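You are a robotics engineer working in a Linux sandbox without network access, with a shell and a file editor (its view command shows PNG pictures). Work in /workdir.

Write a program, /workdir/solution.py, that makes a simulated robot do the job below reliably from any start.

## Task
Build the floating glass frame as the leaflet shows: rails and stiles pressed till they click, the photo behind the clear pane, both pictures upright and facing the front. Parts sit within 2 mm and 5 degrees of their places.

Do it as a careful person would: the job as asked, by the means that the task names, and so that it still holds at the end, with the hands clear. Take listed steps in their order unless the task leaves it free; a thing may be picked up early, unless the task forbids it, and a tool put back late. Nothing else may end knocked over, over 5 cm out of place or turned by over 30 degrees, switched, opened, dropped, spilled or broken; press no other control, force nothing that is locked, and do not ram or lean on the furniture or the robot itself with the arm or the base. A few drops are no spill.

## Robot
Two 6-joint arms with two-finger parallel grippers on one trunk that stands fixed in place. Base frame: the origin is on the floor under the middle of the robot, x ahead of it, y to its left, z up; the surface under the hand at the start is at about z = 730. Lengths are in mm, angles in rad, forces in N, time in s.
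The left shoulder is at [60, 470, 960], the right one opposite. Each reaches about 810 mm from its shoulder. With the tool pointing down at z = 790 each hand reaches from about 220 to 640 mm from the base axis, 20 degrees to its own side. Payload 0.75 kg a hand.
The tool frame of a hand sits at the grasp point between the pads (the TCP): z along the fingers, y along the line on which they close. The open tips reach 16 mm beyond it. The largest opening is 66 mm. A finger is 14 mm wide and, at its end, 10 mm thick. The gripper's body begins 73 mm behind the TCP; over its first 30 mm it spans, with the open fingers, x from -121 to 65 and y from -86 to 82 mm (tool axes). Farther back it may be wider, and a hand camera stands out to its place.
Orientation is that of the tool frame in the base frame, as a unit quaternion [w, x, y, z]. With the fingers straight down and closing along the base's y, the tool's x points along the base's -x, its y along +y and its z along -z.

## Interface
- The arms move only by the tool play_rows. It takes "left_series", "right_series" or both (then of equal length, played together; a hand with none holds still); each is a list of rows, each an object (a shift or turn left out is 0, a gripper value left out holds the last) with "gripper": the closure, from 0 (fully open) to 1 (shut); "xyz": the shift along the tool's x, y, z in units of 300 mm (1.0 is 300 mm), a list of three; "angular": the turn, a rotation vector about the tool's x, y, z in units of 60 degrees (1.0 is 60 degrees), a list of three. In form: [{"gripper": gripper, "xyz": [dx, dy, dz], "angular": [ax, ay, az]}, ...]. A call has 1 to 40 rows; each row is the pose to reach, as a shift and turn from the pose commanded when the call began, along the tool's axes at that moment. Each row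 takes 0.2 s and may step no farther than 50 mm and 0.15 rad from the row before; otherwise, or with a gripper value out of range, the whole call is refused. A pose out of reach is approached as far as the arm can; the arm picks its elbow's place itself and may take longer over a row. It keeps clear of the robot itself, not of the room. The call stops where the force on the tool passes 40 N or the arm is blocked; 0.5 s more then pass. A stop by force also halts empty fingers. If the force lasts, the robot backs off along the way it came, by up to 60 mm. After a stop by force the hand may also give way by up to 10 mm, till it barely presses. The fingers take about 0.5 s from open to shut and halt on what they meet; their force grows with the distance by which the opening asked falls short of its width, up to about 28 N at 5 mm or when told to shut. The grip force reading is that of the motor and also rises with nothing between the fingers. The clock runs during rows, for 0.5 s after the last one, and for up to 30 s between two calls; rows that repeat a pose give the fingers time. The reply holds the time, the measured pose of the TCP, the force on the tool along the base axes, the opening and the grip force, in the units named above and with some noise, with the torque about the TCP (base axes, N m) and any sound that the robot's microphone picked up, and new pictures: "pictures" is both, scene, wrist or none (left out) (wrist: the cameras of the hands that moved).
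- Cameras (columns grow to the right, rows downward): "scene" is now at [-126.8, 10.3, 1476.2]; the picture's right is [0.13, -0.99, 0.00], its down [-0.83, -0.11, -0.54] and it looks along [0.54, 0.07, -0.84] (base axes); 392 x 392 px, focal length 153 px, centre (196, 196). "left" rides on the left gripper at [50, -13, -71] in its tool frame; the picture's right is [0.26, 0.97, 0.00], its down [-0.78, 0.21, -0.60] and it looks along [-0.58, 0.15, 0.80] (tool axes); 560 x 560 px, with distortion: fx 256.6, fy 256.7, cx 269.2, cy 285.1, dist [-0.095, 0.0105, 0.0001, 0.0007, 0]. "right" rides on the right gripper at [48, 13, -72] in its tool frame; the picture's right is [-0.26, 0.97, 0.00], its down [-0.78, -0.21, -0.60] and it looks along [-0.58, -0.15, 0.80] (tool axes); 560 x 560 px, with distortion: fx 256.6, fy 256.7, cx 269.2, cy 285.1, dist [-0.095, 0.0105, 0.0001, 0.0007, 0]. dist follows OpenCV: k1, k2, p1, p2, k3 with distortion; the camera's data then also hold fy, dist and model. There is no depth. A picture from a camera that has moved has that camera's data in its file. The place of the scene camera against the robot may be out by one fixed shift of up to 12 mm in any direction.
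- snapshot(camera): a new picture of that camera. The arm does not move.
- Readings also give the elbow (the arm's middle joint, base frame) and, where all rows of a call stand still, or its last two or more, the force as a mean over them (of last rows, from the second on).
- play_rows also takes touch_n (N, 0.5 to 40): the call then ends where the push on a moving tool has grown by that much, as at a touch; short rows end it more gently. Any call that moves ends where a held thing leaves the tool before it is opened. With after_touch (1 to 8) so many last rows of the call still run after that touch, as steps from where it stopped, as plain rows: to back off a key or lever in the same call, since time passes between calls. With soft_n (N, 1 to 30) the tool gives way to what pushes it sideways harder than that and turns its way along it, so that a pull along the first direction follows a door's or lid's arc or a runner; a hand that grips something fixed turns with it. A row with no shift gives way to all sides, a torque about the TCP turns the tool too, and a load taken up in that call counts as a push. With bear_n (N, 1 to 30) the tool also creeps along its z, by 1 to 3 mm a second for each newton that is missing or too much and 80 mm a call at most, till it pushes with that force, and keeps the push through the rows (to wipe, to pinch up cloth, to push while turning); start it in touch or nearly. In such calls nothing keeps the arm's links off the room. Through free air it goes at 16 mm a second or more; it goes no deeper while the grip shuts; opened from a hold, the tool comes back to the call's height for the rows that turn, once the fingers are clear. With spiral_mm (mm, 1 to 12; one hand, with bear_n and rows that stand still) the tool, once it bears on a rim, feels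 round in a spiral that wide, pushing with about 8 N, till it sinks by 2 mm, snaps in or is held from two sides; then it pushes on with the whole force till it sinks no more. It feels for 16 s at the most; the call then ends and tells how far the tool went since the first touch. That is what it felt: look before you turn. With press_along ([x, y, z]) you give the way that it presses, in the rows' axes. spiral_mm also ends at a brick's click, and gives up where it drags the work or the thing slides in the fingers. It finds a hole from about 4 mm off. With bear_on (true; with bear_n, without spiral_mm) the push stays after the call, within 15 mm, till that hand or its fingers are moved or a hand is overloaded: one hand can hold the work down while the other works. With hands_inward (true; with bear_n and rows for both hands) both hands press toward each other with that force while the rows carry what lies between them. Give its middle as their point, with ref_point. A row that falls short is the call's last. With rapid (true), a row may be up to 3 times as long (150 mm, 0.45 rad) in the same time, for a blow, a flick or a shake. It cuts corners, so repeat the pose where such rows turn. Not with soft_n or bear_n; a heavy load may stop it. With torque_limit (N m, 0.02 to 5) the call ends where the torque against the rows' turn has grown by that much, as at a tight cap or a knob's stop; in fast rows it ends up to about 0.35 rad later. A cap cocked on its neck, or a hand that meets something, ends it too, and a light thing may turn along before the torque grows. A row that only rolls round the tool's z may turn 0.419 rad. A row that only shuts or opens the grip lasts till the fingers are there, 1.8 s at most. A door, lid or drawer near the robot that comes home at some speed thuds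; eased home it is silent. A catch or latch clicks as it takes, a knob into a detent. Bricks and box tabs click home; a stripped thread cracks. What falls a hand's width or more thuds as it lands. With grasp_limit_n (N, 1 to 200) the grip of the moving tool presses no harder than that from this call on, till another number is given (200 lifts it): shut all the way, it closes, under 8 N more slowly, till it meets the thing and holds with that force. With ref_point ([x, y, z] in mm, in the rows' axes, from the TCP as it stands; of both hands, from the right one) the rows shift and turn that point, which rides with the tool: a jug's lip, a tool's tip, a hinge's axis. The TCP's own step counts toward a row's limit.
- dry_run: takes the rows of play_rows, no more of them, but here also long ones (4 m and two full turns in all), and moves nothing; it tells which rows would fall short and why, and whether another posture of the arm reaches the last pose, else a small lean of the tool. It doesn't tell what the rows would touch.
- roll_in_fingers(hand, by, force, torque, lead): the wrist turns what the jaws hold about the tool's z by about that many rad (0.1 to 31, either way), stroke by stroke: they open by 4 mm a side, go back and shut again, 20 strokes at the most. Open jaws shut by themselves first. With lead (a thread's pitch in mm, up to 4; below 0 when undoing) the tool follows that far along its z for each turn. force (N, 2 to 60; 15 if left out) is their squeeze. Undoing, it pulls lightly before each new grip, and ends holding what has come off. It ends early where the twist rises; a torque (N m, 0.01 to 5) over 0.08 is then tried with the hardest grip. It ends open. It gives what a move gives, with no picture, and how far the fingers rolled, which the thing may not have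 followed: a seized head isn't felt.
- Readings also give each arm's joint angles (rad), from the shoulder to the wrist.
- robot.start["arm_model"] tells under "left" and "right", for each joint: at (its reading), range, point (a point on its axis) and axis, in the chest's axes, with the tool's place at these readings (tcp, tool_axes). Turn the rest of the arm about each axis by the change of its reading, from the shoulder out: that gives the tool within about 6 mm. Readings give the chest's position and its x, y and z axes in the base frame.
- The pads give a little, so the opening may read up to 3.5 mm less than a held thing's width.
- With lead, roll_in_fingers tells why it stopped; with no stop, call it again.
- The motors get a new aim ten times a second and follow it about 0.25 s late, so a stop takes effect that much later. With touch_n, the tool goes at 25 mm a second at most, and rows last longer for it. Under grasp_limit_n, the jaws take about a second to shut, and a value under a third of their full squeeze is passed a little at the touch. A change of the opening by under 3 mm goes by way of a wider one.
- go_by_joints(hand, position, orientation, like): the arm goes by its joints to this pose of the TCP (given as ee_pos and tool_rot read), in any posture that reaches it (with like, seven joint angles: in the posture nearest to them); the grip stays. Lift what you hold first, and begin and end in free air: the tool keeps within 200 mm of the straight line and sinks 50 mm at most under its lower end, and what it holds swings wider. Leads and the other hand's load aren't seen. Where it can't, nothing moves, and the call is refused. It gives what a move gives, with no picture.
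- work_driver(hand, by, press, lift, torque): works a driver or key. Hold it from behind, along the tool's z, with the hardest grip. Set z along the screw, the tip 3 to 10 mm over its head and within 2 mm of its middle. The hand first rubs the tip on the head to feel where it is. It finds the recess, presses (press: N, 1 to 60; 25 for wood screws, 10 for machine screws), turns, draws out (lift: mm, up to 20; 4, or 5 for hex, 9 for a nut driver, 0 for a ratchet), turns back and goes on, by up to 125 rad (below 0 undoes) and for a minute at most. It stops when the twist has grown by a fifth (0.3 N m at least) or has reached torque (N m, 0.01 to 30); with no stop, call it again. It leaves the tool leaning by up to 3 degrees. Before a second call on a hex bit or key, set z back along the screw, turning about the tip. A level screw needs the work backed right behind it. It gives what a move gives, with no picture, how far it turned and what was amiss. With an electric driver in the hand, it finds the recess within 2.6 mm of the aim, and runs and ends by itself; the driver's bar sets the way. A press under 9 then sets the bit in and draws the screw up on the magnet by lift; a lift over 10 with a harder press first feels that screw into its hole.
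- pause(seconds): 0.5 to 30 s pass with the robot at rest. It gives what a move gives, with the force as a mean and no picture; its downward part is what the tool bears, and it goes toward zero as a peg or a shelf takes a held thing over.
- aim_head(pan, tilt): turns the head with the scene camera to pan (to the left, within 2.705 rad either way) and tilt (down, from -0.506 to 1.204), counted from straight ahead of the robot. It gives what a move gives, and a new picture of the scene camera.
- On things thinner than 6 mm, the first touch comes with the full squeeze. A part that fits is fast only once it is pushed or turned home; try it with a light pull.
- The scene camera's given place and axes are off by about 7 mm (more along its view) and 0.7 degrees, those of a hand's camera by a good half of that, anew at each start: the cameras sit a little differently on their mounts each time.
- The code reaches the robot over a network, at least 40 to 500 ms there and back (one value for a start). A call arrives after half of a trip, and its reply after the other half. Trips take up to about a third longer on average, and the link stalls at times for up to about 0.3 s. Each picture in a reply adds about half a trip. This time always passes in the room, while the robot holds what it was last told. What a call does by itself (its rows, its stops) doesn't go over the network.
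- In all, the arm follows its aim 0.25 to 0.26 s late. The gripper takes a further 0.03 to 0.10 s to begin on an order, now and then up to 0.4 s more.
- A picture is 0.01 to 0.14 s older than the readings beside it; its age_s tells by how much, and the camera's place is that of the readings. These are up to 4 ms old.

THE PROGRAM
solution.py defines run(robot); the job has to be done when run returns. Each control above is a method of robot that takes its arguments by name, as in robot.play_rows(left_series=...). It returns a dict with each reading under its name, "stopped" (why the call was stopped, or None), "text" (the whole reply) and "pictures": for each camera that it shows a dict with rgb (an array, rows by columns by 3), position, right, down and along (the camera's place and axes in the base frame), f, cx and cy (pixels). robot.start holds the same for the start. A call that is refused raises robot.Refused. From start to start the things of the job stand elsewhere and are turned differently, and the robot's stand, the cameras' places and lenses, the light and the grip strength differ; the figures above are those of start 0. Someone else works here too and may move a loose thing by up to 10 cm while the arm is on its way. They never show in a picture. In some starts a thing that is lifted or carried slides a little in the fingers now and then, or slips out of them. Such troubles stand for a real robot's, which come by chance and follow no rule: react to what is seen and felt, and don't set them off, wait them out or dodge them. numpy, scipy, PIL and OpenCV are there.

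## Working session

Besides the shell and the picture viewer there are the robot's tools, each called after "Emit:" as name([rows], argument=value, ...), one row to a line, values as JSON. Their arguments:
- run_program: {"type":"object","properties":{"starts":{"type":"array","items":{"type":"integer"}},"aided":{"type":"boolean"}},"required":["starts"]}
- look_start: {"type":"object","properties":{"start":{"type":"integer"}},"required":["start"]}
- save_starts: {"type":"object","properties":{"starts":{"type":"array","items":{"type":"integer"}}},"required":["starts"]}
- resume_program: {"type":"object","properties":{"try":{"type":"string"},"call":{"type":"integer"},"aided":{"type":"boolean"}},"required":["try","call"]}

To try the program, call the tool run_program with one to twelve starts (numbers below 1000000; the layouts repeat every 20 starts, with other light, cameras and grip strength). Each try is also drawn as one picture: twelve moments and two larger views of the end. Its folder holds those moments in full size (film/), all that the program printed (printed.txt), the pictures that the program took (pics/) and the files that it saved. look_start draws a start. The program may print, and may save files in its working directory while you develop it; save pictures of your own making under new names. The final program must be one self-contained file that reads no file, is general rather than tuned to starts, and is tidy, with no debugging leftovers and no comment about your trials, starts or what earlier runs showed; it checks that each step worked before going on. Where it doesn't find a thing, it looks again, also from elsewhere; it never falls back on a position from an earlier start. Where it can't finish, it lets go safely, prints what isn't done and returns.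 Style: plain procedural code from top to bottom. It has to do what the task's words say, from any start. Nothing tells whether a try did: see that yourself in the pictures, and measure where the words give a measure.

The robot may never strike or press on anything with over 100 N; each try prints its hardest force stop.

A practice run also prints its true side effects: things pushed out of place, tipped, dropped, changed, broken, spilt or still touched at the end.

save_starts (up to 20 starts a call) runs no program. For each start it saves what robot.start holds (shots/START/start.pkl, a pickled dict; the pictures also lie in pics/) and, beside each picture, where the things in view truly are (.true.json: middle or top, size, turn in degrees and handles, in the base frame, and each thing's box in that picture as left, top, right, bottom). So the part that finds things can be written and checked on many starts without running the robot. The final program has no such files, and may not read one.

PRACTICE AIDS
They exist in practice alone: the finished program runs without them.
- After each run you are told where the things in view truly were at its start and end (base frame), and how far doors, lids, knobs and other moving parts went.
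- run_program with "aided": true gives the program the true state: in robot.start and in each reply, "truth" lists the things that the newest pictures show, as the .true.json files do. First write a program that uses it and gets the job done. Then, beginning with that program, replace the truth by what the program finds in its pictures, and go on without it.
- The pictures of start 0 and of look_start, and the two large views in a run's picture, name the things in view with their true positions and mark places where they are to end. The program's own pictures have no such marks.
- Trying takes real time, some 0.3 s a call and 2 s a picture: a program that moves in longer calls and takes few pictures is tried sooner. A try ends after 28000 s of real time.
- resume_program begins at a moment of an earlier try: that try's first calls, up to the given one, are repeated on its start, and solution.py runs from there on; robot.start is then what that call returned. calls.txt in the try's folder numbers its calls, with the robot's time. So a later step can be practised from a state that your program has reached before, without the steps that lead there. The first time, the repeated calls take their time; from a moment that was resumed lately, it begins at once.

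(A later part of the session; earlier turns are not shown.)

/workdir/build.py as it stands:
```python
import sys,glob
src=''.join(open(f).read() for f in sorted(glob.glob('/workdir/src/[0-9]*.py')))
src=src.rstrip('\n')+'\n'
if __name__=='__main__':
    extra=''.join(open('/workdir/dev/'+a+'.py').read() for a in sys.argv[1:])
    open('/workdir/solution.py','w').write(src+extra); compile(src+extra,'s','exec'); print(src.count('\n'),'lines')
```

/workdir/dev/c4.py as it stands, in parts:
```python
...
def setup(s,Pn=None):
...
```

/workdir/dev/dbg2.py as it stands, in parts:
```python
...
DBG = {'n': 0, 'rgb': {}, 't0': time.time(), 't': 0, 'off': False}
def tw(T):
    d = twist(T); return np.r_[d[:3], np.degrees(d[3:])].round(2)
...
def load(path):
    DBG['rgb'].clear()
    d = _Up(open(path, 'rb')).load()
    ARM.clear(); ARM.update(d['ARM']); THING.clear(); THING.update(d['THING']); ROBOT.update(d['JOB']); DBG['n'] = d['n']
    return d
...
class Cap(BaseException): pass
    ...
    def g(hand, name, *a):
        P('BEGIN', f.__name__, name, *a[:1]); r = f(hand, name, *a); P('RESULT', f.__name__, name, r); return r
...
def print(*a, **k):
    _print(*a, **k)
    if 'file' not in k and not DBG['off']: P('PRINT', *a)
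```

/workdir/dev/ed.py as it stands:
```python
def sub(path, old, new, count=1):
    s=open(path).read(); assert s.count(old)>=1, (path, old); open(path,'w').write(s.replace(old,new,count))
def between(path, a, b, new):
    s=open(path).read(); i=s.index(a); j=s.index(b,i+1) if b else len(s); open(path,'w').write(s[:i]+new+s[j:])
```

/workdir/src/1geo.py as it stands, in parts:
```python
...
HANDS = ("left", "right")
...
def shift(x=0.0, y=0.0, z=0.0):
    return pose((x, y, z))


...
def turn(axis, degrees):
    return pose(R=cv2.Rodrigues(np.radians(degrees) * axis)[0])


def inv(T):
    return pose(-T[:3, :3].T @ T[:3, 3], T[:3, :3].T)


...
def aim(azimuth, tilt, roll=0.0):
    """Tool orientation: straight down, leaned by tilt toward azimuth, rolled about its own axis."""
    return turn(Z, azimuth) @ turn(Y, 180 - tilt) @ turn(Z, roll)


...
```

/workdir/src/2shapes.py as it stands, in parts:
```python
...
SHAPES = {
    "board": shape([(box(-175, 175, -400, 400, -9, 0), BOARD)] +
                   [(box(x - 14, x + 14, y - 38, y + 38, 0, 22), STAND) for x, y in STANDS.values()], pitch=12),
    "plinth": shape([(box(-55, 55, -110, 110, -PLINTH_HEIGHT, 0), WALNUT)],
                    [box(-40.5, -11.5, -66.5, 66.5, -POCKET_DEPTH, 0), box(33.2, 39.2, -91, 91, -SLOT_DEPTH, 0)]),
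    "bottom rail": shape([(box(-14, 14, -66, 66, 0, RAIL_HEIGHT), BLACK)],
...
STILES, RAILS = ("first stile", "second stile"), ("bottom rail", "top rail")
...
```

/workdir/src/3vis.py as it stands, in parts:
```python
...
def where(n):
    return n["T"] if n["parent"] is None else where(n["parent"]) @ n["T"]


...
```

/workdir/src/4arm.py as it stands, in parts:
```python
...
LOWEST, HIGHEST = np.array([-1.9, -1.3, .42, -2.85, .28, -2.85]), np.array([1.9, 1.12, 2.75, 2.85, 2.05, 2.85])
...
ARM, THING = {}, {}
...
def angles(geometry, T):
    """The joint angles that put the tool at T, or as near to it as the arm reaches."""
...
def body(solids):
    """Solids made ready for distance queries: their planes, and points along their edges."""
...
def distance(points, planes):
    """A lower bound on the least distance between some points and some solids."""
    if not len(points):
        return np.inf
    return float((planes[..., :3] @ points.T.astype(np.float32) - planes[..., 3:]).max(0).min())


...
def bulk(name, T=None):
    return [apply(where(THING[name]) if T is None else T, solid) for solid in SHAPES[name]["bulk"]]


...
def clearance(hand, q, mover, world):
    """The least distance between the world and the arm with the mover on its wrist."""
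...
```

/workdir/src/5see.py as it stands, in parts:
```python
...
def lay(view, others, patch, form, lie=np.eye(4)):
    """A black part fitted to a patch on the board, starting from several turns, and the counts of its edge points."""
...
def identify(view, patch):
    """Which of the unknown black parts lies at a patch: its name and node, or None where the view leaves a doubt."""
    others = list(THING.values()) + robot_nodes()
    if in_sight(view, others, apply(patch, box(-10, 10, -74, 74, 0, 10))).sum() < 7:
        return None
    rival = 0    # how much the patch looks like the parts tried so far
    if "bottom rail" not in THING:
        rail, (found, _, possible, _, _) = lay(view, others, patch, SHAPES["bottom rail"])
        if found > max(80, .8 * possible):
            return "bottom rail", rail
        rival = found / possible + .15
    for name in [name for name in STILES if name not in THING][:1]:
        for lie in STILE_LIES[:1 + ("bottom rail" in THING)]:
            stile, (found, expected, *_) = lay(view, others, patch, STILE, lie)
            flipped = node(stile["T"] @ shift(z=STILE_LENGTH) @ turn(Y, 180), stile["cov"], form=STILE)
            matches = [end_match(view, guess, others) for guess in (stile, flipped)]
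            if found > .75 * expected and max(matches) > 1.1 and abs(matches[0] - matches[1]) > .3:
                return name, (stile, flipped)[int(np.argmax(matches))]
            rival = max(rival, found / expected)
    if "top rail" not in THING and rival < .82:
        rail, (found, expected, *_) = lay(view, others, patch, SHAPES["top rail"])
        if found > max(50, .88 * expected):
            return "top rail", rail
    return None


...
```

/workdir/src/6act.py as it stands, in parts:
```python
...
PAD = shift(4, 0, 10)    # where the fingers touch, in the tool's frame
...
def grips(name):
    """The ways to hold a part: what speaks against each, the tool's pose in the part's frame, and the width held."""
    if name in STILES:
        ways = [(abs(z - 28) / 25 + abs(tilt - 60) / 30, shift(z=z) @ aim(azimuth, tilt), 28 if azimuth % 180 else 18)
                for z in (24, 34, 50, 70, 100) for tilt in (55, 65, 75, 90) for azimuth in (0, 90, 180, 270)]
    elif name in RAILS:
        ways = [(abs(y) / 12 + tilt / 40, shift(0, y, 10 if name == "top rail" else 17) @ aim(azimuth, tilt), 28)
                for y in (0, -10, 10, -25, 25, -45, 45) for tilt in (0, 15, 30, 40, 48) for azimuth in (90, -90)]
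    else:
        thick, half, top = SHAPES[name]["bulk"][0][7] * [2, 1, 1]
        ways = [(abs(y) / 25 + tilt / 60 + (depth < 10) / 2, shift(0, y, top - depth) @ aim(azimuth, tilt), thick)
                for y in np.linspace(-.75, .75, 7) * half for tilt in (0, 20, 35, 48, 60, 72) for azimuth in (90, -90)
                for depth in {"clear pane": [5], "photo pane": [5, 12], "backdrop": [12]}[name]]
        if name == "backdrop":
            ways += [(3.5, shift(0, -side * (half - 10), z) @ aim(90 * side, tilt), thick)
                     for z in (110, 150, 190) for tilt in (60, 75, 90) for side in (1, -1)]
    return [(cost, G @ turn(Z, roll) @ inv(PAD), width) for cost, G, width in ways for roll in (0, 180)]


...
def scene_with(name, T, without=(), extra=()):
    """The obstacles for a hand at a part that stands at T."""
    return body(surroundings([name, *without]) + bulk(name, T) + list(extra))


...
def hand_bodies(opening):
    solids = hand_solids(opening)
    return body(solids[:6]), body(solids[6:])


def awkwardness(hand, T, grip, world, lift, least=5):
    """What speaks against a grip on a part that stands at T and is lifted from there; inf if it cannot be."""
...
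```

```bash
cd /workdir && python - <<'E'
exec(open('dev/ed.py').read())
sub('src/5see.py','''    rival = 0    # how much the patch looks like the parts tried so far
    if "bottom rail" not in THING:
        rail, (found, _, possible, _, _) = lay(view, others, patch, SHAPES["bottom rail"])
        if found > max(80, .8 * possible):
            return "bottom rail", rail
        rival = found / possible + .15
''','''    if "bottom rail" not in THING:
        rail, (found, _, possible, _, _) = lay(view, others, patch, SHAPES["bottom rail"])
        if found > max(80, .8 * possible):
            return "bottom rail", rail
        if found > .65 * possible and all(name in THING for name in STILES):
            return None
''')
sub('src/5see.py','''            rival = max(rival, found / expected)
    if "top rail" not in THING and rival < .82:
''','''    if "top rail" not in THING and all(name in THING for name in STILES):    # it has no marks of its own
''')
sub('src/5see.py','max(50, .88 * expected)','max(50, .8 * expected)')
E
cat > dev/e1.py <<'E'
exec(open('dev/c4.py').read())
for s in range(20):
    setup(s); name='bottom rail'; T=where(THING[name])
    ways = [(hand, grip) for hand in HANDS for grip in grips(name)]
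    here=scene_with(name,T); taking = np.array([awkwardness(hand, T, grip, here, 35) for hand, grip in ways])
    k=np.argmin(taking+[g[0] for h,g in ways])
    print(s,where(THING['plinth'])[:2,3],tw(inv(where(THING['plinth']))@T)[[0,1,5]],'feasible',np.sum(taking<np.inf),'best',ways[k][0],'%.1f %.1f'%(taking[k],ways[k][1][0]),(ways[k][1][1]@PAD)[:3,3],ways[k][1][1][:3,2], np.round(distance(body(bulk(name))[1],body(bulk('photo pane')+bulk('board')[1:])[0])))
E
python dev/e1.py
```

```text
0 [475.  50.] [-80. 249. 172.] feasible 3 best left 1.5 4.5 [ 0. 45. 17.] [ 0.   -0.5  -0.87] 16.0
1 [525.   0.] [-91. 259. -24.] feasible 6 best left 0.3 4.5 [  0. -45.  17.] [ 0.    0.5  -0.87] 18.0
2 [475.  50.] [-73. 243.   6.] feasible 2 best left 1.5 4.8 [ 0. 45. 17.] [ 0.   -0.64 -0.77] 10.0
3 [475.  50.] [-140.  251.  -17.] feasible 63 best left 0.3 0.4 [ 0.  0. 17.] [ 0.    0.26 -0.97] 63.0
4 [575.  50.] [-97. 238.  13.] feasible 8 best left 0.7 3.3 [ 0. 25. 17.] [ 0.   -0.74 -0.67] 25.0
5 [475.  50.] [-116.  250.  143.] feasible 32 best left 0.6 0.8 [ 0.  0. 17.] [ 0.   -0.5  -0.87] 21.0
6 [525. 100.] [-118.  242.   64.] feasible 0 best left inf 0.0 [ 0.  0. 17.] [ 0.  0. -1.] 8.0
7 [475.  50.] [-116.  253. -141.] feasible 8 best left 1.8 2.1 [  0. -25.  17.] [ 0.  0. -1.] 19.0
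8 [475. 150.] [-158.  258.   56.] feasible 20 best left 3.6 0.0 [ 0.  0. 17.] [ 0.  0. -1.] 51.0
9 [525. 100.] [-157.  253.   60.] feasible 5 best left 1.4 2.1 [ 0. 25. 17.] [ 0.  0. -1.] 49.0
10 [475.   0.] [-129.  254.  -95.] feasible 23 best left 0.5 0.0 [ 0.  0. 17.] [ 0.  0. -1.] 18.0
11 [475. 100.] [-140.  240. -176.] feasible 106 best left 0.7 0.8 [ 0.  0. 17.] [ 0.    0.5  -0.87] 77.0
12 [475. 100.] [-104.  233.   18.] feasible 7 best left 0.7 4.5 [ 0. 45. 17.] [ 0.   -0.5  -0.87] 27.0
13 [575.  50.] [-140.  240. -176.] feasible 106 best left 0.9 0.0 [ 0.  0. 17.] [ 0.  0. -1.] 77.0
14 [475. -50.] [-100.  237.  163.] feasible 10 best left 1.1 2.8 [ 0. 25. 17.] [ 0.   -0.5  -0.87] 23.0
15 [475. -50.] [-121.  224.   14.] feasible 18 best left 3.0 1.0 [ 0.  0. 17.] [ 0.   -0.64 -0.77] 47.0
16 [525. 100.] [-140.  240. -176.] feasible 106 best left 1.0 0.0 [ 0.  0. 17.] [ 0.  0. -1.] 77.0
17 [475.   0.] [-140.  240. -176.] feasible 106 best left 0.9 0.0 [ 0.  0. 17.] [ 0.  0. -1.] 77.0
18 [475.  50.] [-140.  240. -176.] feasible 104 best left 1.3 0.0 [ 0.  0. 17.] [ 0.  0. -1.] 77.0
19 [475.  50.] [-140.  240. -176.] feasible 104 best left 1.3 0.0 [ 0.  0. 17.] [ 0.  0. -1.] 77.0
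```

```bash
cd /workdir && cat > dev/e1.py <<'E'
exec(open('dev/c4.py').read())
s=int(sys.argv[1]); setup(s); name='bottom rail'; T=where(THING[name]); hand='left'
print(DBG['st']['arm_model']['left'])
world=scene_with(name,T)
for c,G,w in grips(name):
    qs=[angles(ARM[hand]['geometry'],at) for at in (T @ G, T @ G @ shift(z=-35), shift(z=35) @ T @ G)]
    f,p=hand_bodies(46)
    cl=[(round(clearance(hand,q,f,world)),round(clearance(hand,q,p,world))) for q in qs[:2]]
    lim=np.minimum(np.min(qs-LOWEST,0),np.min(HIGHEST-qs,0))
    if min(min(4*a,b) for a,b in cl)>-3: print((G@PAD)[:3,3],(T@G)[:3,2],(T@G)[:3,0],cl,lim)
E
python dev/e1.py 6
```

```text
{'at': [0.90949, 0.30857, 0.0, 1.24006, -0.00087, 1.60343, 0.90914], 'range': [[-3.05433, 3.05433], [-1.81514, 1.22173], [0.0, 0.0], [0.03491, 3.10669], [-3.05433, 3.05433], [-1.8326, 2.19911], [-3.05433, 3.05433]], 'point': [[60.0, 470.0, -48.1], [60.0, 470.0, 0.0], [60.0, 470.0, 0.0], [150.8, 353.3, 267.7], [273.6, 195.5, 272.2], [335.0, 116.6, 274.4], [334.4, 117.6, 169.7]], 'axis': [[0.0, 0.0, -1.0], [0.7892, 0.6142, 0.0], [0.0, 0.0, 0.0], [0.7892, 0.6142, 0.0], [-0.614, 0.789, -0.0222], [0.7891, 0.6142, 0.001], [0.0057, -0.0089, 0.9999]], 'slides': [False, False, False, False, False, False, False], 'tcp': [333.9, 118.4, 74.7], 'tool_axes': [[-1.0, -0.0005, 0.0049], [-0.0005, 1.0, 0.0089], [-0.0049, 0.0089, -0.9999]]}
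[ 0.  0. 17.] [-0.  0. -1.] [ 0.9  -0.44 -0.  ] [(9, 6), (22, 6)] [ 1.55  0.67  0.71  2.85  0.37 -0.19]
[ 0.  0. 17.] [ 0. -0. -1.] [ 0.9  -0.44  0.  ] [(9, 6), (22, 6)] [ 1.55  0.67  0.71  2.85  0.37 -0.19]
[ 0.  0. 17.] [ 0.23 -0.11 -0.97] [ 0.87 -0.42  0.26] [(9, 26), (19, 30)] [ 1.57  0.75  0.46  2.73 -0.02 -0.1 ]
[ 0.  0. 17.] [ 0.45 -0.22 -0.87] [-0.78  0.38 -0.5 ] [(9, 8), (16, 33)] [ 1.58  0.76  0.27  0.13 -0.21  0.01]
[ 0.  0. 17.] [ 0.45 -0.22 -0.87] [ 0.78 -0.38  0.5 ] [(9, 20), (16, 20)] [ 1.59  0.76  0.24  0.08 -0.19  2.03]
[ 0.  0. 17.] [ 0.58 -0.28 -0.77] [-0.69  0.34 -0.64] [(8, 22), (12, 42)] [ 1.6   0.71  0.14 -0.07  0.07 -0.22]
[ 0.  0. 17.] [ 0.58 -0.28 -0.77] [ 0.69 -0.34  0.64] [(8, 9), (12, 1)] [ 1.61  0.7   0.12 -0.08  0.1   2.71]
[ 0.  0. 17.] [ 0.67 -0.33 -0.67] [-0.6   0.29 -0.74] [(9, 11), (9, 28)] [ 1.62  0.64  0.07 -0.11  0.33 -0.27]
[  0. -10.  17.] [-0.  0. -1.] [ 0.9  -0.44 -0.  ] [(9, -1), (22, -1)] [ 1.55  0.65  0.75  2.85  0.39 -0.19]
[  0. -10.  17.] [ 0. -0. -1.] [ 0.9  -0.44  0.  ] [(9, -1), (22, -1)] [ 1.55  0.65  0.75  2.85  0.39 -0.19]
[  0. -10.  17.] [ 0.23 -0.11 -0.97] [ 0.87 -0.42  0.26] [(9, 17), (20, 21)] [ 1.56  0.73  0.5   2.74 -0.   -0.11]
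[  0. -10.  17.] [ 0.45 -0.22 -0.87] [-0.78  0.38 -0.5 ] [(9, 5), (14, 31)] [ 1.58  0.75  0.3   0.18 -0.21  0.06]
[  0. -10.  17.] [ 0.45 -0.22 -0.87] [ 0.78 -0.38  0.5 ] [(9, 26), (15, 24)] [ 1.58  0.74  0.28  0.11 -0.2   1.86]
[  0. -10.  17.] [ 0.58 -0.28 -0.77] [-0.69  0.34 -0.64] [(9, 16), (10, 38)] [ 1.6   0.7   0.18 -0.07  0.05 -0.21]
[  0. -10.  17.] [ 0.58 -0.28 -0.77] [ 0.69 -0.34  0.64] [(9, 9), (11, 10)] [ 1.6   0.69  0.16 -0.08  0.08  2.7 ]
[  0. -10.  17.] [ 0.67 -0.33 -0.67] [-0.6   0.29 -0.74] [(8, 9), (8, 31)] [ 1.61  0.63  0.1  -0.11  0.31 -0.26]
[ 0. 10. 17.] [-0.  0. -1.] [ 0.9  -0.44 -0.  ] [(9, 14), (22, 14)] [ 1.55  0.69  0.67  2.85  0.35 -0.19]
[ 0. 10. 17.] [ 0. -0. -1.] [ 0.9  -0.44  0.  ] [(9, 14), (22, 14)] [ 1.55  0.69  0.67  2.85  0.35 -0.19]
[ 0. 10. 17.] [ 0.23 -0.11 -0.97] [ 0.87 -0.42  0.26] [(9, 34), (18, 34)] [ 1.57  0.77  0.43  2.72 -0.04 -0.09]
[ 0. 10. 17.] [ 0.45 -0.22 -0.87] [-0.78  0.38 -0.5 ] [(8, 14), (15, 38)] [ 1.59  0.78  0.23  0.1  -0.2  -0.03]
[ 0. 10. 17.] [ 0.45 -0.22 -0.87] [ 0.78 -0.38  0.5 ] [(8, 20), (15, 13)] [ 1.59  0.77  0.21  0.06 -0.18  2.16]
[ 0. 10. 17.] [ 0.58 -0.28 -0.77] [-0.69  0.34 -0.64] [(9, 26), (12, 40)] [ 1.61  0.72  0.11 -0.08  0.09 -0.23]
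[ 0. 10. 17.] [ 0.67 -0.33 -0.67] [-0.6   0.29 -0.74] [(9, 15), (9, 24)] [ 1.63  0.64  0.04 -0.1   0.36 -0.28]
[  0. -25.  17.] [ 0.23 -0.11 -0.97] [ 0.87 -0.42  0.26] [(9, 3), (19, 11)] [ 1.56  0.71  0.56  2.76  0.03 -0.12]
[  0. -25.  17.] [ 0.45 -0.22 -0.87] [-0.78  0.38 -0.5 ] [(9, 0), (15, 25)] [ 1.57  0.72  0.36  0.28 -0.21  0.16]
[  0. -25.  17.] [ 0.45 -0.22 -0.87] [ 0.78 -0.38  0.5 ] [(9, 23), (16, 30)] [ 1.58  0.72  0.33  0.18 -0.21  1.5 ]
[  0. -25.  17.] [ 0.58 -0.28 -0.77] [-0.69  0.34 -0.64] [(8, 5), (11, 31)] [ 1.59  0.69  0.23 -0.07  0.02 -0.2 ]
[  0. -25.  17.] [ 0.58 -0.28 -0.77] [ 0.69 -0.34  0.64] [(8, 0), (12, 21)] [ 1.59  0.67  0.21 -0.08  0.05  2.69]
[  0. -25.  17.] [ 0.67 -0.33 -0.67] [-0.6   0.29 -0.74] [(8, -2), (9, 26)] [ 1.6   0.63  0.15 -0.11  0.28 -0.25]
[ 0. 25. 17.] [-0.  0. -1.] [ 0.9  -0.44 -0.  ] [(9, 23), (22, 23)] [ 1.56  0.72  0.61  2.85  0.32 -0.18]
[ 0. 25. 17.] [ 0. -0. -1.] [ 0.9  -0.44  0.  ] [(9, 23), (22, 23)] [ 1.56  0.72  0.61  2.85  0.32 -0.18]
[ 0. 25. 17.] [ 0.23 -0.11 -0.97] [-0.87  0.42 -0.26] [(9, -1), (18, 18)] [ 1.57  0.79  0.4   2.71 -0.05  2.59]
[ 0. 25. 17.] [ 0.23 -0.11 -0.97] [ 0.87 -0.42  0.26] [(9, 33), (18, 34)] [ 1.58  0.8   0.37  2.69 -0.07 -0.07]
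[ 0. 25. 17.] [ 0.45 -0.22 -0.87] [-0.78  0.38 -0.5 ] [(8, 19), (16, 44)] [ 1.6   0.8   0.18  0.06 -0.18 -0.08]
[ 0. 25. 17.] [ 0.45 -0.22 -0.87] [ 0.78 -0.38  0.5 ] [(8, 7), (16, 3)] [ 1.6   0.79  0.16  0.03 -0.16  2.29]
[ 0. 25. 17.] [ 0.58 -0.28 -0.77] [-0.69  0.34 -0.64] [(8, 23), (12, 29)] [ 1.62  0.74  0.06 -0.08  0.12 -0.24]
[ 0. 25. 17.] [ 0.67 -0.33 -0.67] [-0.6   0.29 -0.74] [(9, 12), (9, 23)] [ 1.64  0.64 -0.01 -0.1   0.39 -0.29]
[  0. -45.  17.] [ 0.23 -0.11 -0.97] [ 0.87 -0.42  0.26] [(9, -2), (17, -2)] [ 1.55  0.67  0.64  2.77  0.07 -0.14]
[  0. -45.  17.] [ 0.45 -0.22 -0.87] [ 0.78 -0.38  0.5 ] [(9, 6), (14, 18)] [ 1.57  0.69  0.41  0.34 -0.21  0.94]
[  0. -45.  17.] [ 0.58 -0.28 -0.77] [-0.69  0.34 -0.64] [(9, 4), (12, 28)] [ 1.58  0.66  0.3  -0.06 -0.02 -0.17]
[  0. -45.  17.] [ 0.58 -0.28 -0.77] [ 0.69 -0.34  0.64] [(9, 0), (12, 24)] [ 1.58  0.65  0.28 -0.07  0.01  2.66]
[ 0. 45. 17.] [-0.  0. -1.] [ 0.9  -0.44 -0.  ] [(9, 37), (22, 37)] [ 1.56  0.76  0.53  2.85  0.28 -0.18]
[ 0. 45. 17.] [ 0. -0. -1.] [ 0.9  -0.44  0.  ] [(9, 37), (22, 37)] [ 1.56  0.76  0.53  2.85  0.28 -0.18]
[ 0. 45. 17.] [-0.23  0.11 -0.97] [ 0.87 -0.42 -0.26] [(9, 18), (17, 11)] [ 1.54  0.64  0.75  2.82  0.64 -0.22]
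[ 0. 45. 17.] [ 0.23 -0.11 -0.97] [-0.87  0.42 -0.26] [(8, 15), (17, 23)] [ 1.58  0.83  0.33  2.67 -0.09  2.54]
[ 0. 45. 17.] [ 0.23 -0.11 -0.97] [ 0.87 -0.42  0.26] [(9, 18), (19, 18)] [ 1.59  0.83  0.3   2.64 -0.11 -0.04]
[ 0. 45. 17.] [ 0.45 -0.22 -0.87] [-0.78  0.38 -0.5 ] [(9, 31), (12, 34)] [ 1.61  0.82  0.11  0.03 -0.15 -0.12]
[ 0. 45. 17.] [ 0.58 -0.28 -0.77] [-0.69  0.34 -0.64] [(9, 21), (10, 14)] [ 1.64  0.75 -0.01 -0.07  0.16 -0.26]
[ 0. 45. 17.] [ 0.67 -0.33 -0.67] [-0.6   0.29 -0.74] [(9, 12), (9, 5)] [ 1.66  0.64 -0.08 -0.09  0.45 -0.28]
```

```bash
cd /workdir && cat > dev/e2.py <<'E'
exec(open('dev/c4.py').read())
rng=np.random.default_rng(1); name='bottom rail'
def gr(tilts,ys): return [(0,shift(0,y,17)@aim(az,t)@turn(Z,r)@inv(PAD),28) for y in ys for t in tilts for az in (90,-90) for r in (0,180)]
A=gr((0,15,30,40,48),(0,-10,10,-25,25,-45,45)); B=gr((0,8,15,22,30,40,48),(0,-10,10,-25,25,-45,45,-56,56))
L0,H0=LOWEST.copy(),HIGHEST.copy(); S=np.array([0,0,0,.1,.1,.1]); res=[]
def feas(T,G,w): return any(awkwardness('left',T,g,w,35)<np.inf for g in G)
for s in (0,1,4,6,8,10,11,14):
    setup(s); others=body(bulk('photo pane')+bulk('clear pane')+bulk('plinth')+bulk('board')[1:])[0]; n=0; r=np.zeros(3,int)
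    while n<40:
        T=where(THING['plinth'])@shift(rng.uniform(-170,-70),rng.uniform(200,290),-20)@turn(Z,rng.uniform(0,180))
        if distance(body(bulk(name,T))[1],others)<6: continue
        n+=1; w=scene_with(name,T); LOWEST,HIGHEST=L0,H0
        if feas(T,A,w): continue
        r[0]+=1
        if feas(T,B,w): continue
        r[1]+=1; LOWEST,HIGHEST=L0-S,H0+S
        if feas(T,B,w): continue
        r[2]+=1; print('   ',tw(inv(where(THING['plinth']))@T)[[0,1,5]])
    print(s,where(THING['plinth'])[:2,3],r)
E
time python dev/e2.py
```

```text
0 [475.  50.] [1 0 0]
1 [525.   0.] [0 0 0]
4 [575.  50.] [0 0 0]
6 [525. 100.] [1 0 0]
8 [475. 150.] [1 0 0]
10 [475.   0.] [6 1 0]
11 [475. 100.] [3 0 0]
14 [475. -50.] [1 0 0]
real	0m22.299s
user	0m22.360s
sys	0m0.120s
```

```bash
cd /workdir && python - <<'E'
exec(open('dev/ed.py').read())
sub('src/6act.py','for y in (0, -10, 10, -25, 25, -45, 45) for tilt in (0, 15, 30, 40, 48) for azimuth in (90, -90)]','for y in (0, -10, 10, -25, 25, -42, 42, -55, 55) for tilt in (0, 8, 15, 22, 30, 40, 48)\n                for azimuth in (90, -90)]')
E
python dev/fake.py -q 6 2>&1 | tail -5; python build.py dbg2 t9
```

```text
layout 6 [525. 100.]
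  bottom l 4.8 [55 17] ->  bottom l 0.2 [ 0 17]  first  r 1.0 [ 0 50] ->  first  l 0.3 [ 0 24]  second r 1.0 [ 0 50]  photo  l 0.6 [  0 134]  clear  l 1.1 [  0 141]  top ra r 0.0 [ 0 10] ->  top ra l 0.4 [ 0 10]  backdr r 3.5 [-80 190] t 571
1659 lines
```

Emit:
run_program(starts=[21,23,24,26,28,30,31,34])

```text
start 21: the program ran to its end; ended at 1205 s after 843 calls; force stops 0; side effects: ff cover is still touched; picture: runs/021_start21/film.png
truly, at the start (base frame, mm): sunset photo pane middle [493.0, 240.0, 816.0], turned -90.0 degrees; clear cover pane middle [568.0, 300.0, 816.0], turned -90.0 degrees; backdrop picture middle [588.0, -255.0, 850.0], turned -90.0 degrees; mortised bottom rail middle [434.0, 259.0, 751.0], turned 66.0 degrees; grooved stile middle [418.0, -182.0, 753.0], turned -88.0 degrees; grooved stile middle [410.0, -236.0, 753.0], turned -93.0 degrees; nailed top rail middle [415.0, -320.0, 747.0], turned -2.0 degrees; floating frame parts board middle [475.0, 0.0, 745.0], turned -90.0 degrees; weighted plinth middle [525.0, 0.0, 749.0], turned -90.0 degrees; round foot middle [570.0, -495.0, 739.0], turned -90.0 degrees; finial collar middle [570.0, -575.0, 735.0], turned -90.0 degrees; tapered stem middle [660.0, -495.0, 741.0], turned -90.0 degrees; candle cup middle [660.0, -575.0, 747.0], turned -90.0 degrees; ball bead middle [570.0, -665.0, 744.0], turned -90.0 degrees; spool spindle middle [750.0, -495.0, 745.0], turned -90.0 degrees; vase spindle middle [750.0, -575.0, 756.0], turned -90.0 degrees
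truly, at the end (base frame, mm): sunset photo pane middle [481.0, 16.0, 844.0], turned -91.0 degrees; clear cover pane middle [481.0, 15.0, 1016.0], turned -92.0 degrees; backdrop picture middle [585.0, -252.0, 850.0], turned -89.0 degrees; mortised bottom rail middle [481.0, 16.0, 764.0], turned -91.0 degrees; grooved stile middle [482.0, 73.0, 844.0], turned 89.0 degrees; grooved stile middle [480.0, -41.0, 844.0], turned 88.0 degrees; nailed top rail middle [414.0, -318.0, 747.0], turned -1.0 degrees; weighted plinth middle [507.0, 15.0, 749.0], turned -91.0 degrees; floating frame parts board middle [471.0, 2.0, 745.0], turned -89.0 degrees; floating glass frame leaflet middle [775.0, -45.0, 863.0], turned -88.0 degrees
the grip on the bottom rail does not suit its place; trying again
the bottom rail does not go into its seat; trying again
The bottom rail is in its place.
The first stile is in its place.
The second stile is in its place.
The photo pane is in its place.
the clear pane does not go into its seat; trying again
the clear pane does not go into its seat; trying again
olution.py", line 914, in snapshots
    picture = call("snapshot", camera=hand)["pictures"][hand]
              ~~~~^^^^^^^^^^^^^^^^^^^^^^^^^
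  File "solution.py", line 1704, in call
    if DBG['t'] > DBG.get('cap', 1e9): raise Cap()
                                       ^^^^^^^^^^^
<run_path>.Cap

start 23: the program ran to its end; ended at 851 s after 449 calls; force stops 0; side effects: none; picture: runs/021_start23/film.png
truly, at the start (base frame, mm): sunset photo pane middle [443.0, 290.0, 816.0], turned -90.0 degrees; clear cover pane middle [518.0, 350.0, 816.0], turned -90.0 degrees; backdrop picture middle [538.0, -205.0, 850.0], turned -90.0 degrees; mortised bottom rail middle [335.0, 301.0, 751.0], turned 73.0 degrees; grooved stile middle [368.0, -132.0, 753.0], turned -88.0 degrees; grooved stile middle [360.0, -186.0, 753.0], turned -93.0 degrees; nailed top rail middle [346.0, -259.0, 747.0], turned -177.0 degrees; floating frame parts board middle [425.0, 50.0, 745.0], turned -90.0 degrees; weighted plinth middle [475.0, 50.0, 749.0], turned -90.0 degrees
truly, at the end (base frame, mm): sunset photo pane middle [449.0, 47.0, 844.0], turned -87.0 degrees; clear cover pane middle [446.0, 47.0, 844.0], turned 93.0 degrees; backdrop picture middle [510.0, 50.0, 852.0], turned -87.0 degrees; mortised bottom rail middle [448.0, 47.0, 764.0], turned -87.0 degrees; grooved stile middle [451.0, -10.0, 844.0], turned 93.0 degrees; grooved stile middle [445.0, 104.0, 844.0], turned 91.0 degrees; nailed top rail middle [448.0, 47.0, 922.0], turned -87.0 degrees; round foot middle [520.0, -445.0, 739.0], turned -90.0 degrees; finial collar middle [520.0, -525.0, 735.0], turned -90.0 degrees; ball bead middle [520.0, -615.0, 744.0], turned -90.0 degrees
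The bottom rail is in its place.
The first stile is in its place.
the second stile does not go into its seat; trying again
The second stile is in its place.
The photo pane is in its place.
The clear pane is in its place.
The top rail is in its place.
The backdrop is in its place.

start 24: the program ran to its end; ended at 1232 s after 852 calls; force stops 0; side effects: none; picture: runs/021_start24/film.png
truly, at the start (base frame, mm): sunset photo pane middle [543.0, 290.0, 816.0], turned -90.0 degrees; clear cover pane middle [618.0, 350.0, 816.0], turned -90.0 degrees; backdrop picture middle [638.0, -205.0, 850.0], turned -90.0 degrees; mortised bottom rail middle [478.0, 288.0, 751.0], turned 103.0 degrees; grooved stile middle [468.0, -132.0, 753.0], turned -88.0 degrees; grooved stile middle [460.0, -186.0, 753.0], turned -93.0 degrees; nailed top rail middle [465.0, -270.0, 747.0], turned -2.0 degrees; floating frame parts board middle [525.0, 50.0, 745.0], turned -90.0 degrees; weighted plinth middle [575.0, 50.0, 749.0], turned -90.0 degrees
truly, at the end (base frame, mm): sunset photo pane middle [547.0, 59.0, 844.0], turned -95.0 degrees; clear cover pane middle [544.0, 59.0, 844.0], turned -95.0 degrees; backdrop picture middle [603.0, 54.0, 852.0], turned -95.0 degrees; mortised bottom rail middle [546.0, 60.0, 764.0], turned 85.0 degrees; grooved stile middle [551.0, 117.0, 844.0], turned 84.0 degrees; grooved stile middle [541.0, 3.0, 844.0], turned 86.0 degrees; nailed top rail middle [546.0, 60.0, 922.0], turned -95.0 degrees
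the bottom rail does not go into its seat; trying again
The bottom rail is in its place.
The first stile is in its place.
The second stile is in its place.
The photo pane is in its place.
the clear pane does not go into its seat; trying again
The clear pane is in its place.
The top rail is in its place.
the backdrop does not go into its seat; trying again
The backdrop is in its place.

start 26: the program ran to its end; ended at 697 s after 310 calls; force stops 0; side effects: none; picture: runs/021_start26/film.png
truly, at the start (base frame, mm): sunset photo pane middle [493.0, 340.0, 816.0], turned -90.0 degrees; clear cover pane middle [568.0, 400.0, 816.0], turned -90.0 degrees; backdrop picture middle [588.0, -155.0, 850.0], turned -90.0 degrees; mortised bottom rail middle [407.0, 342.0, 751.0], turned 154.0 degrees; grooved stile middle [418.0, -82.0, 753.0], turned -88.0 degrees; grooved stile middle [410.0, -136.0, 753.0], turned -93.0 degrees; nailed top rail middle [415.0, -220.0, 747.0], turned -2.0 degrees; floating frame parts board middle [475.0, 100.0, 745.0], turned -90.0 degrees; weighted plinth middle [525.0, 100.0, 749.0], turned -90.0 degrees; round foot middle [570.0, -395.0, 739.0], turned -90.0 degrees
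truly, at the end (base frame, mm): sunset photo pane middle [534.0, 364.0, 820.0], turned -90.0 degrees; clear cover pane middle [573.0, 400.0, 816.0], turned -90.0 degrees; backdrop picture middle [587.0, -155.0, 850.0], turned -90.0 degrees; mortised bottom rail middle [502.0, 96.0, 764.0], turned 90.0 degrees; grooved stile middle [502.0, 153.0, 844.0], turned 91.0 degrees; grooved stile middle [502.0, 39.0, 844.0], turned 91.0 degrees; nailed top rail middle [416.0, -220.0, 747.0], turned -2.0 degrees; round foot middle [570.0, -395.0, 739.0], turned -90.0 degrees; finial collar middle [570.0, -475.0, 735.0], turned -90.0 degrees
The bottom rail is in its place.
The first stile is in its place.
The second stile is in its place.
the photo pane has slipped out of the fingers; trying again
the photo pane is not where it was; trying again
the photo pane is not where it was; trying again
the photo pane is not where it was; trying again
the photo pane is not where it was; trying again
the photo pane is not where it was; trying again
Giving up: the photo pane could not be fitted. Not fitted: photo pane, clear pane, top rail, backdrop.

start 28: the program ran to its end; ended at 413 s after 175 calls; force stops 0; side effects: none; picture: runs/021_start28/film.png
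truly, at the start (base frame, mm): sunset photo pane middle [443.0, 390.0, 816.0], turned -90.0 degrees; clear cover pane middle [518.0, 450.0, 816.0], turned -90.0 degrees; backdrop picture middle [538.0, -105.0, 850.0], turned -90.0 degrees; mortised bottom rail middle [317.0, 408.0, 751.0], turned 146.0 degrees; grooved stile middle [368.0, -32.0, 753.0], turned -88.0 degrees; grooved stile middle [360.0, -86.0, 753.0], turned -93.0 degrees; nailed top rail middle [365.0, -170.0, 747.0], turned -2.0 degrees; floating frame parts board middle [425.0, 150.0, 745.0], turned -90.0 degrees; weighted plinth middle [475.0, 150.0, 749.0], turned -90.0 degrees
truly, at the end (base frame, mm): sunset photo pane middle [443.0, 390.0, 816.0], turned -90.0 degrees; clear cover pane middle [518.0, 450.0, 816.0], turned -90.0 degrees; backdrop picture middle [537.0, -105.0, 850.0], turned -90.0 degrees; mortised bottom rail middle [437.0, 158.0, 764.0], turned -91.0 degrees; grooved stile middle [368.0, -32.0, 753.0], turned -88.0 degrees; grooved stile middle [322.0, 83.0, 753.0], turned -51.0 degrees; nailed top rail middle [365.0, -170.0, 747.0], turned -2.0 degrees; finial collar middle [520.0, -425.0, 735.0], turned -90.0 degrees; ball bead middle [520.0, -515.0, 744.0], turned -90.0 degrees; round foot middle [520.0, -345.0, 739.0], turned -90.0 degrees; spacer ring middle [520.0, -595.0, 734.0], turned -90.0 degrees; candle cup middle [610.0, -425.0, 747.0], turned -90.0 degrees
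The bottom rail is in its place.
the first stile is not between the fingers; trying again
the first stile is not between the fingers; trying again
the first stile is not between the fingers; trying again
the first stile is not between the fingers; trying again
the first stile is not between the fingers; trying again
the first stile is not between the fingers; trying again
Giving up: the first stile could not be fitted. Not fitted: first stile, second stile, photo pane, clear pane, top rail, backdrop.

start 30: the program ran to its end; ended at 1275 s after 719 calls; force stops 0; side effects: none; picture: runs/021_start30/film.png
truly, at the start (base frame, mm): sunset photo pane middle [443.0, 240.0, 816.0], turned -90.0 degrees; clear cover pane middle [518.0, 300.0, 816.0], turned -90.0 degrees; backdrop picture middle [538.0, -255.0, 850.0], turned -90.0 degrees; mortised bottom rail middle [346.0, 254.0, 751.0], turned -5.0 degrees; grooved stile middle [368.0, -182.0, 753.0], turned -88.0 degrees; grooved stile middle [360.0, -236.0, 753.0], turned -93.0 degrees; nailed top rail middle [365.0, -320.0, 747.0], turned -2.0 degrees; floating frame parts board middle [425.0, 0.0, 745.0], turned -90.0 degrees; round foot middle [520.0, -495.0, 739.0], turned -90.0 degrees; weighted plinth middle [475.0, 0.0, 749.0], turned -90.0 degrees; tapered stem middle [610.0, -495.0, 741.0], turned -90.0 degrees; candle cup middle [610.0, -575.0, 747.0], turned -90.0 degrees
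truly, at the end (base frame, mm): sunset photo pane middle [459.0, -34.0, 844.0], turned -55.0 degrees; clear cover pane middle [462.0, -32.0, 844.0], turned -55.0 degrees; backdrop picture middle [624.0, -252.0, 823.0], turned -90.0 degrees; mortised bottom rail middle [460.0, -33.0, 764.0], turned -55.0 degrees; grooved stile middle [493.0, -80.0, 844.0], turned 125.0 degrees; grooved stile middle [428.0, 14.0, 844.0], turned 124.0 degrees; nailed top rail middle [460.0, -33.0, 922.0], turned 124.0 degrees; round foot middle [520.0, -495.0, 739.0], turned -90.0 degrees; finial collar middle [520.0, -575.0, 735.0], turned -90.0 degrees
The bottom rail is in its place.
The first stile is in its place.
the second stile is not where it was; trying again
The second stile is in its place.
The photo pane is in its place.
the clear pane does not go into its seat; trying again
The clear pane is in its place.
the top rail does not go into its seat; trying again
The top rail is in its place.
the right arm was stopped: stopped in row 8 (right hand): the arm was blocked; the commanded pose is now the measured one; trying again
the right arm was stopped: stopped in row 8 (right hand): the held thing left the tool; the commanded pose is now the measured one; trying again
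the plinth is not where it was; trying again
the grip on the backdrop does not suit its place; trying again
the grip on the backdrop does not suit its place; trying again
the grip on the backdrop does not suit its place; trying again
Giving up: the backdrop could not be fitted. Not fitted: backdrop.

start 31: the program ran to its end; ended at 977 s after 541 calls; force stops 0; side effects: none; picture: runs/021_start31/film.png
truly, at the start (base frame, mm): sunset photo pane middle [443.0, 340.0, 816.0], turned -90.0 degrees; clear cover pane middle [518.0, 400.0, 816.0], turned -90.0 degrees; backdrop picture middle [538.0, -155.0, 850.0], turned -90.0 degrees; mortised bottom rail middle [335.0, 340.0, 751.0], turned -86.0 degrees; grooved stile middle [368.0, -82.0, 753.0], turned -88.0 degrees; grooved stile middle [360.0, -136.0, 753.0], turned -93.0 degrees; nailed top rail middle [365.0, -220.0, 747.0], turned -2.0 degrees; floating frame parts board middle [425.0, 100.0, 745.0], turned -90.0 degrees; weighted plinth middle [475.0, 100.0, 749.0], turned -90.0 degrees; round foot middle [520.0, -395.0, 739.0], turned -90.0 degrees
truly, at the end (base frame, mm): sunset photo pane middle [448.0, 100.0, 844.0], turned -93.0 degrees; clear cover pane middle [444.0, 100.0, 844.0], turned 87.0 degrees; backdrop picture middle [503.0, 97.0, 852.0], turned -93.0 degrees; mortised bottom rail middle [446.0, 100.0, 764.0], turned 87.0 degrees; grooved stile middle [449.0, 157.0, 844.0], turned 86.0 degrees; grooved stile middle [443.0, 43.0, 844.0], turned 87.0 degrees; nailed top rail middle [446.0, 100.0, 922.0], turned -92.0 degrees; round foot middle [520.0, -395.0, 739.0], turned -90.0 degrees; finial collar middle [520.0, -475.0, 735.0], turned -90.0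 degrees; ball bead middle [520.0, -565.0, 744.0], turned -90.0 degrees
The bottom rail is in its place.
The first stile is in its place.
the second stile does not go into its seat; trying again
The second stile is in its place.
The photo pane is in its place.
The clear pane is in its place.
The top rail is in its place.
The backdrop is in its place.

start 34: the program ran to its end; ended at 731 s after 316 calls; force stops 0; side effects: ff stile0 is still touched; picture: runs/021_start34/film.png
truly, at the start (base frame, mm): sunset photo pane middle [443.0, 190.0, 816.0], turned -90.0 degrees; clear cover pane middle [518.0, 250.0, 816.0], turned -90.0 degrees; backdrop picture middle [538.0, -305.0, 850.0], turned -90.0 degrees; mortised bottom rail middle [375.0, 187.0, 751.0], turned -107.0 degrees; grooved stile middle [368.0, -232.0, 753.0], turned -88.0 degrees; grooved stile middle [360.0, -286.0, 753.0], turned -93.0 degrees; nailed top rail middle [423.0, -371.0, 747.0], turned -157.0 degrees; floating frame parts board middle [425.0, -50.0, 745.0], turned -90.0 degrees; weighted plinth middle [475.0, -50.0, 749.0], turned -90.0 degrees; round foot middle [520.0, -545.0, 739.0], turned -90.0 degrees; tapered stem middle [610.0, -545.0, 741.0], turned -90.0 degrees
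truly, at the end (base frame, mm): sunset photo pane middle [443.0, 190.0, 816.0], turned -90.0 degrees; clear cover pane middle [518.0, 250.0, 816.0], turned -90.0 degrees; backdrop picture middle [536.0, -305.0, 850.0], turned -90.0 degrees; mortised bottom rail middle [446.0, -57.0, 764.0], turned 89.0 degrees; grooved stile middle [453.0, -10.0, 859.0], turned 89.0 degrees; grooved stile middle [360.0, -286.0, 753.0], turned -93.0 degrees; nailed top rail middle [423.0, -371.0, 747.0], turned -157.0 degrees; weighted plinth middle [472.0, -57.0, 749.0], turned -91.0 degrees; floating frame parts board middle [425.0, -50.0, 745.0], turned -90.0 degrees; floating glass frame leaflet middle [767.0, -73.0, 863.0], turned -91.0 degrees
the plinth is not where it was; trying again
the plinth is not where it was; trying again
The bottom rail is in its place.
the first stile does not go into its seat; trying again
the first stile does not go into its seat; trying again
olution.py", line 914, in snapshots
    picture = call("snapshot", camera=hand)["pictures"][hand]
              ~~~~^^^^^^^^^^^^^^^^^^^^^^^^^
  File "solution.py", line 1704, in call
    if DBG['t'] > DBG.get('cap', 1e9): raise Cap()
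                                       ^^^^^^^^^^^
<run_path>.Cap
```

```bash
cd /workdir && cp -r src src_v2
tail -n 3 runs/021_*/log.txt | grep END; grep -h -E "DONE" runs/021_*/log.txt
```

```text
[843 1205s] END real 2588 s, cpu 282 s
[449 850s] END real 1497 s, cpu 218 s
[852 1232s] END real 2459 s, cpu 306 s
[310 697s] END real 1201 s, cpu 194 s
[175 413s] END real 758 s, cpu 165 s
[719 1275s] END real 2390 s, cpu 321 s
[541 977s] END real 1730 s, cpu 219 s
[316 730s] END real 1210 s, cpu 157 s
[221 342s] DONE bottom rail [-0.01  0.22 -0.06 -0.22  0.5  -0.01] clicks 1
[326 490s] DONE first stile [-0.45  0.22  0.16 -0.19  0.06 -0.33] clicks 2
[408 611s] DONE second stile [ 0.18 -0.21  0.28 -0.04 -0.16 -0.71] clicks 3
[539 782s] DONE photo pane [-0.68 -0.38 -0.04 -0.04 -0.99 -0.48] clicks 3
[48 143s] DONE bottom rail [-0.1  -0.18  0.06  0.3  -0.09 -0.06] clicks 1
[105 262s] DONE first stile [-0.4   0.14  0.72 -0.17  0.22 -0.19] clicks 2
[232 460s] DONE second stile [-0.04 -0.15  0.58  0.07  0.09  0.03] clicks 3
[284 554s] DONE photo pane [-0.41  0.02  0.54 -0.11 -1.14  0.23] clicks 3
[347 663s] DONE clear pane [-1.21  0.23  0.06 -0.19  0.48 -0.22] clicks 3
[405 772s] DONE top rail [ 0.01  0.17  1.47 -0.08  0.2   0.02] clicks 4
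[447 840s] DONE backdrop [-0.84  0.42 -0.3   0.48  0.38 -0.07] clicks 4
[225 338s] DONE bottom rail [-0.27 -0.09  0.22  0.15  0.68 -0.13] clicks 0
[317 487s] DONE first stile [-0.33 -0.06  0.57 -0.28 -0.03 -0.16] clicks 1
[382 590s] DONE second stile [ 0.12  0.12  0.68 -0.04 -0.16  0.26] clicks 2
[438 666s] DONE photo pane [-0.35  0.25  0.08 -0.4   0.08 -0.02] clicks 2
[621 914s] DONE clear pane [ 0.1  -0.62  0.44  0.31 -0.1  -0.41] clicks 2
[701 1030s] DONE top rail [-0.27  0.34  1.26  0.01 -0.18  0.18] clicks 3
[850 1221s] DONE backdrop [-2.5   0.07 -1.39  0.3  -1.44 -0.1 ] clicks 3
[72 191s] DONE bottom rail [-0.07  0.03 -0.02  0.08  0.26  0.04] clicks 1
[161 355s] DONE first stile [-0.09  0.34  0.3   0.08  0.04  0.16] clicks 2
[245 497s] DONE second stile [ 0.25 -0.23  0.36  0.01 -0.09  0.46] clicks 3
[71 212s] DONE bottom rail [-0.    0.23 -0.03  0.06  0.33 -0.08] clicks 1
[73 179s] DONE bottom rail [-0.01 -0.73  0.07 -0.18  0.05 -0.03] clicks 1
[130 301s] DONE first stile [ 0.33  0.25  0.99 -0.14  0.02  0.27] clicks 2
[248 472s] DONE second stile [-0.16 -0.1   0.52  0.15  0.1  -0.29] clicks 3
[307 576s] DONE photo pane [ 1.05 -0.71 -0.02 -0.06 -1.95  0.14] clicks 3
[468 801s] DONE clear pane [ 0.31  0.43  0.18 -0.3   0.03 -0.49] clicks 3
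[672 1140s] DONE top rail [ 0.08  0.02  1.31  0.13 -0.08 -0.  ] clicks 4
[60 135s] DONE bottom rail [-0.19  0.15 -0.07  0.09  0.19 -0.02] clicks 1
[116 248s] DONE first stile [-0.07  0.9   0.83 -0.11  0.12  0.13] clicks 2
[275 499s] DONE second stile [ 0.04 -0.09  0.51 -0.03 -0.   -0.45] clicks 3
[325 600s] DONE photo pane [-0.06  0.56  0.47 -0.04 -1.36  0.03] clicks 3
[398 710s] DONE clear pane [ 0.03 -0.05 -0.02  0.03  0.12  0.04] clicks 3
[499 879s] DONE top rail [-0.23  0.2   1.44 -0.01  0.1   0.23] clicks 3
[539 960s] DONE backdrop [-1.36  0.67 -2.48  0.5  -2.36 -0.44] clicks 3
[107 308s] DONE bottom rail [-0.05 -0.22  0.05 -0.08  0.13  0.01] clicks 1
```

View /workdir/runs/021_start31/film.png

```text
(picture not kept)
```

```bash
cd /workdir && python -c "
import json
d=json.load(open('shots/0/pics/000_scene.true.json')); print(d.keys())
for t in d['things']:
    if any(k in t['name'] for k in ('back','plinth','pane','rail')): print(t)
"; ls runs/021_start31 | grep -v pkl; ls runs/021_start31/film; ./lr 021_start31 499 541
```

```text
dict_keys(['time_s', 'things'])
{'name': 'sunset photo pane', 'centre': [443.0, 290.0, 816.0], 'size': [105.0, 3.0, 146.0], 'yaw': -90.0, 'tilt': 1, 'foot_top_z': [743.0, 889.0], 'box': [148, 158, 171, 178]}
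{'name': 'clear cover pane', 'centre': [518.0, 350.0, 816.0], 'size': [105.0, 3.0, 146.0], 'yaw': -90.0, 'tilt': 1, 'foot_top_z': [743.0, 889.0], 'box': [142, 148, 163, 166]}
{'name': 'backdrop picture', 'centre': [538.0, -205.0, 850.0], 'size': [180.0, 5.0, 215.0], 'yaw': -90.0, 'tilt': 1, 'foot_top_z': [743.0, 958.0], 'box': [229, 144, 272, 176]}
{'name': 'mortised bottom rail', 'centre': [395.0, 299.0, 751.0], 'size': [132.0, 28.0, 24.0], 'yaw': -98.0, 'tilt': 0, 'foot_top_z': [739.0, 763.0], 'box': [147, 177, 170, 187]}
{'name': 'nailed top rail', 'centre': [412.0, -285.0, 747.0], 'size': [132.0, 28.0, 17.0], 'yaw': -137.0, 'tilt': 0, 'foot_top_z': [739.0, 756.0], 'box': [248, 182, 269, 201]}
{'name': 'weighted plinth', 'centre': [475.0, 50.0, 749.0], 'size': [220.0, 110.0, 20.0], 'yaw': -90.0, 'tilt': 0, 'foot_top_z': [739.0, 759.0], 'box': [182, 167, 220, 187]}
calls.txt
film
film.png
log.txt
pics
printed.txt
solution.py
states.txt
00_0s.png
01_42s.png
02_95s.png
03_122s.png
04_164s.png
05_238s.png
06_294s.png
07_417s.png
08_528s.png
09_657s.png
10_909s.png
11_977s.png
 RESULT let_go top rail None
[499] DONE top rail [-0.23 0.2 1.44 -0.01 0.1 0.23] clicks 3
[499] CHECKPOINT in top rail
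[499] PRINT The top rail is in its place.
[499] PLAN backdrop right cost 2.8 pad [0. -45. 203.] dir [0. 0.87 -0.5] camx [-0. 0.5 0.87] stop None 0.6s
[500] r 1 F [-0.5, -0.6, -0.6] [501] r 35 F [3.4, -0.7, 0.3] [503] r 3 F [-2.5, -0.5, 1.1] [504] r 6 F [-4.2, -0.2, -0.5] [506] r 3 F [-5.7, -1.1, -0.9] [507] r 1 F [-2.5, -2.3, 0.5] [508] r 8 F [-2.0, 0.1, -3.1] [509] CHECKPOINT held backdrop
[509] BEGIN carry_over backdrop
[510] l 20 F [2.5, -1.1, 2.2] [511] r 13 F [-0.1, -0.8, -1.2] [512] l 1 F [0.4, -0.1, -0.6] [513] l 35 F [-2.5, 0.4, 0.5]  R [2.7 -2. 32.6] z [32.6 35.2 35.2] rot [-0.8 -0.5 -0.] seat [0. 0. 0.] plinth [469.2 90.8]
 RESULT carry_over backdrop [array([-1, -1]), array([-1, 1])]
[515] BEGIN enter backdrop [-1 -1]
[516] r 7 F [6.7, 5.2, -0.9]  R [1.4 4.5 14.] z [14.3 18.2 18.6] rot [1.3 -3.8 -0.9] seat [0. 0. 0.] plinth [469.4 90.9]
[519] r 3 F [-0.5, -0.3, -1.1]  R [4.2 4. 14.6] z [14.9 17.8 18.2] rot [1. -4.4 -0.3] seat [0. 0. 0.] plinth [469.4 90.8]
[522] r 3 F [2.3, 1.6, 0.4]  R [1.3 5.8 12.7] z [13. 17.5 17.8] rot [1.5 -3.8 -0.8] seat [0. 0. 0.] plinth [469.4 90.8]
[525] r 3 F [1.1, 0.4, -0.3]  R [3. 3.1 10.9] z [11.3 14.2 14.6] rot [1. -4.2 -0.6] seat [0. 0. 0.] plinth [469.4 90.9]
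[528] r 5 F [4.3, 2.8, 8.1] [529] r 19 F [-2.5, -0.9, 2.4]  R [-1.3 -1.3 -4.6] z [-4.5 -3.7 -3.6] rot [0.3 -1.1 -0.4] seat [0. 0. 0.] plinth [469. 90.4]
 RESULT enter backdrop True
[531] BEGIN push_home backdrop [-1 -1]
[532] r 9 F [-5.6, -4.8, 2.1]  R [-0.3 -1.9 -4.4] z [-4.4 -4.3 -4.3] rot [-0. 0.1 -0.4] seat [0. 0. 0.] plinth [469.1 90.3]
 RESULT push_home backdrop True
[534] BEGIN let_go backdrop
[535] r 3 F [2.3, 0.7, 4.3] [536] r 1 F [-2.6, -1.3, -0.3] [537] r 7 F [6.3, 4.0, -0.4]  RESULT let_go backdrop None
[539] DONE backdrop [-1.36 0.67 -2.48 0.5 -2.36 -0.44] clicks 3
[539] CHECKPOINT in backdrop
[539] PRINT The backdrop is in its place.
[540] l 34 F [1.0, 0.4, -2.2] [541] r 25 F [1.8, 0.2, 0.5] [541] END real 1730 s, cpu 219 s
```

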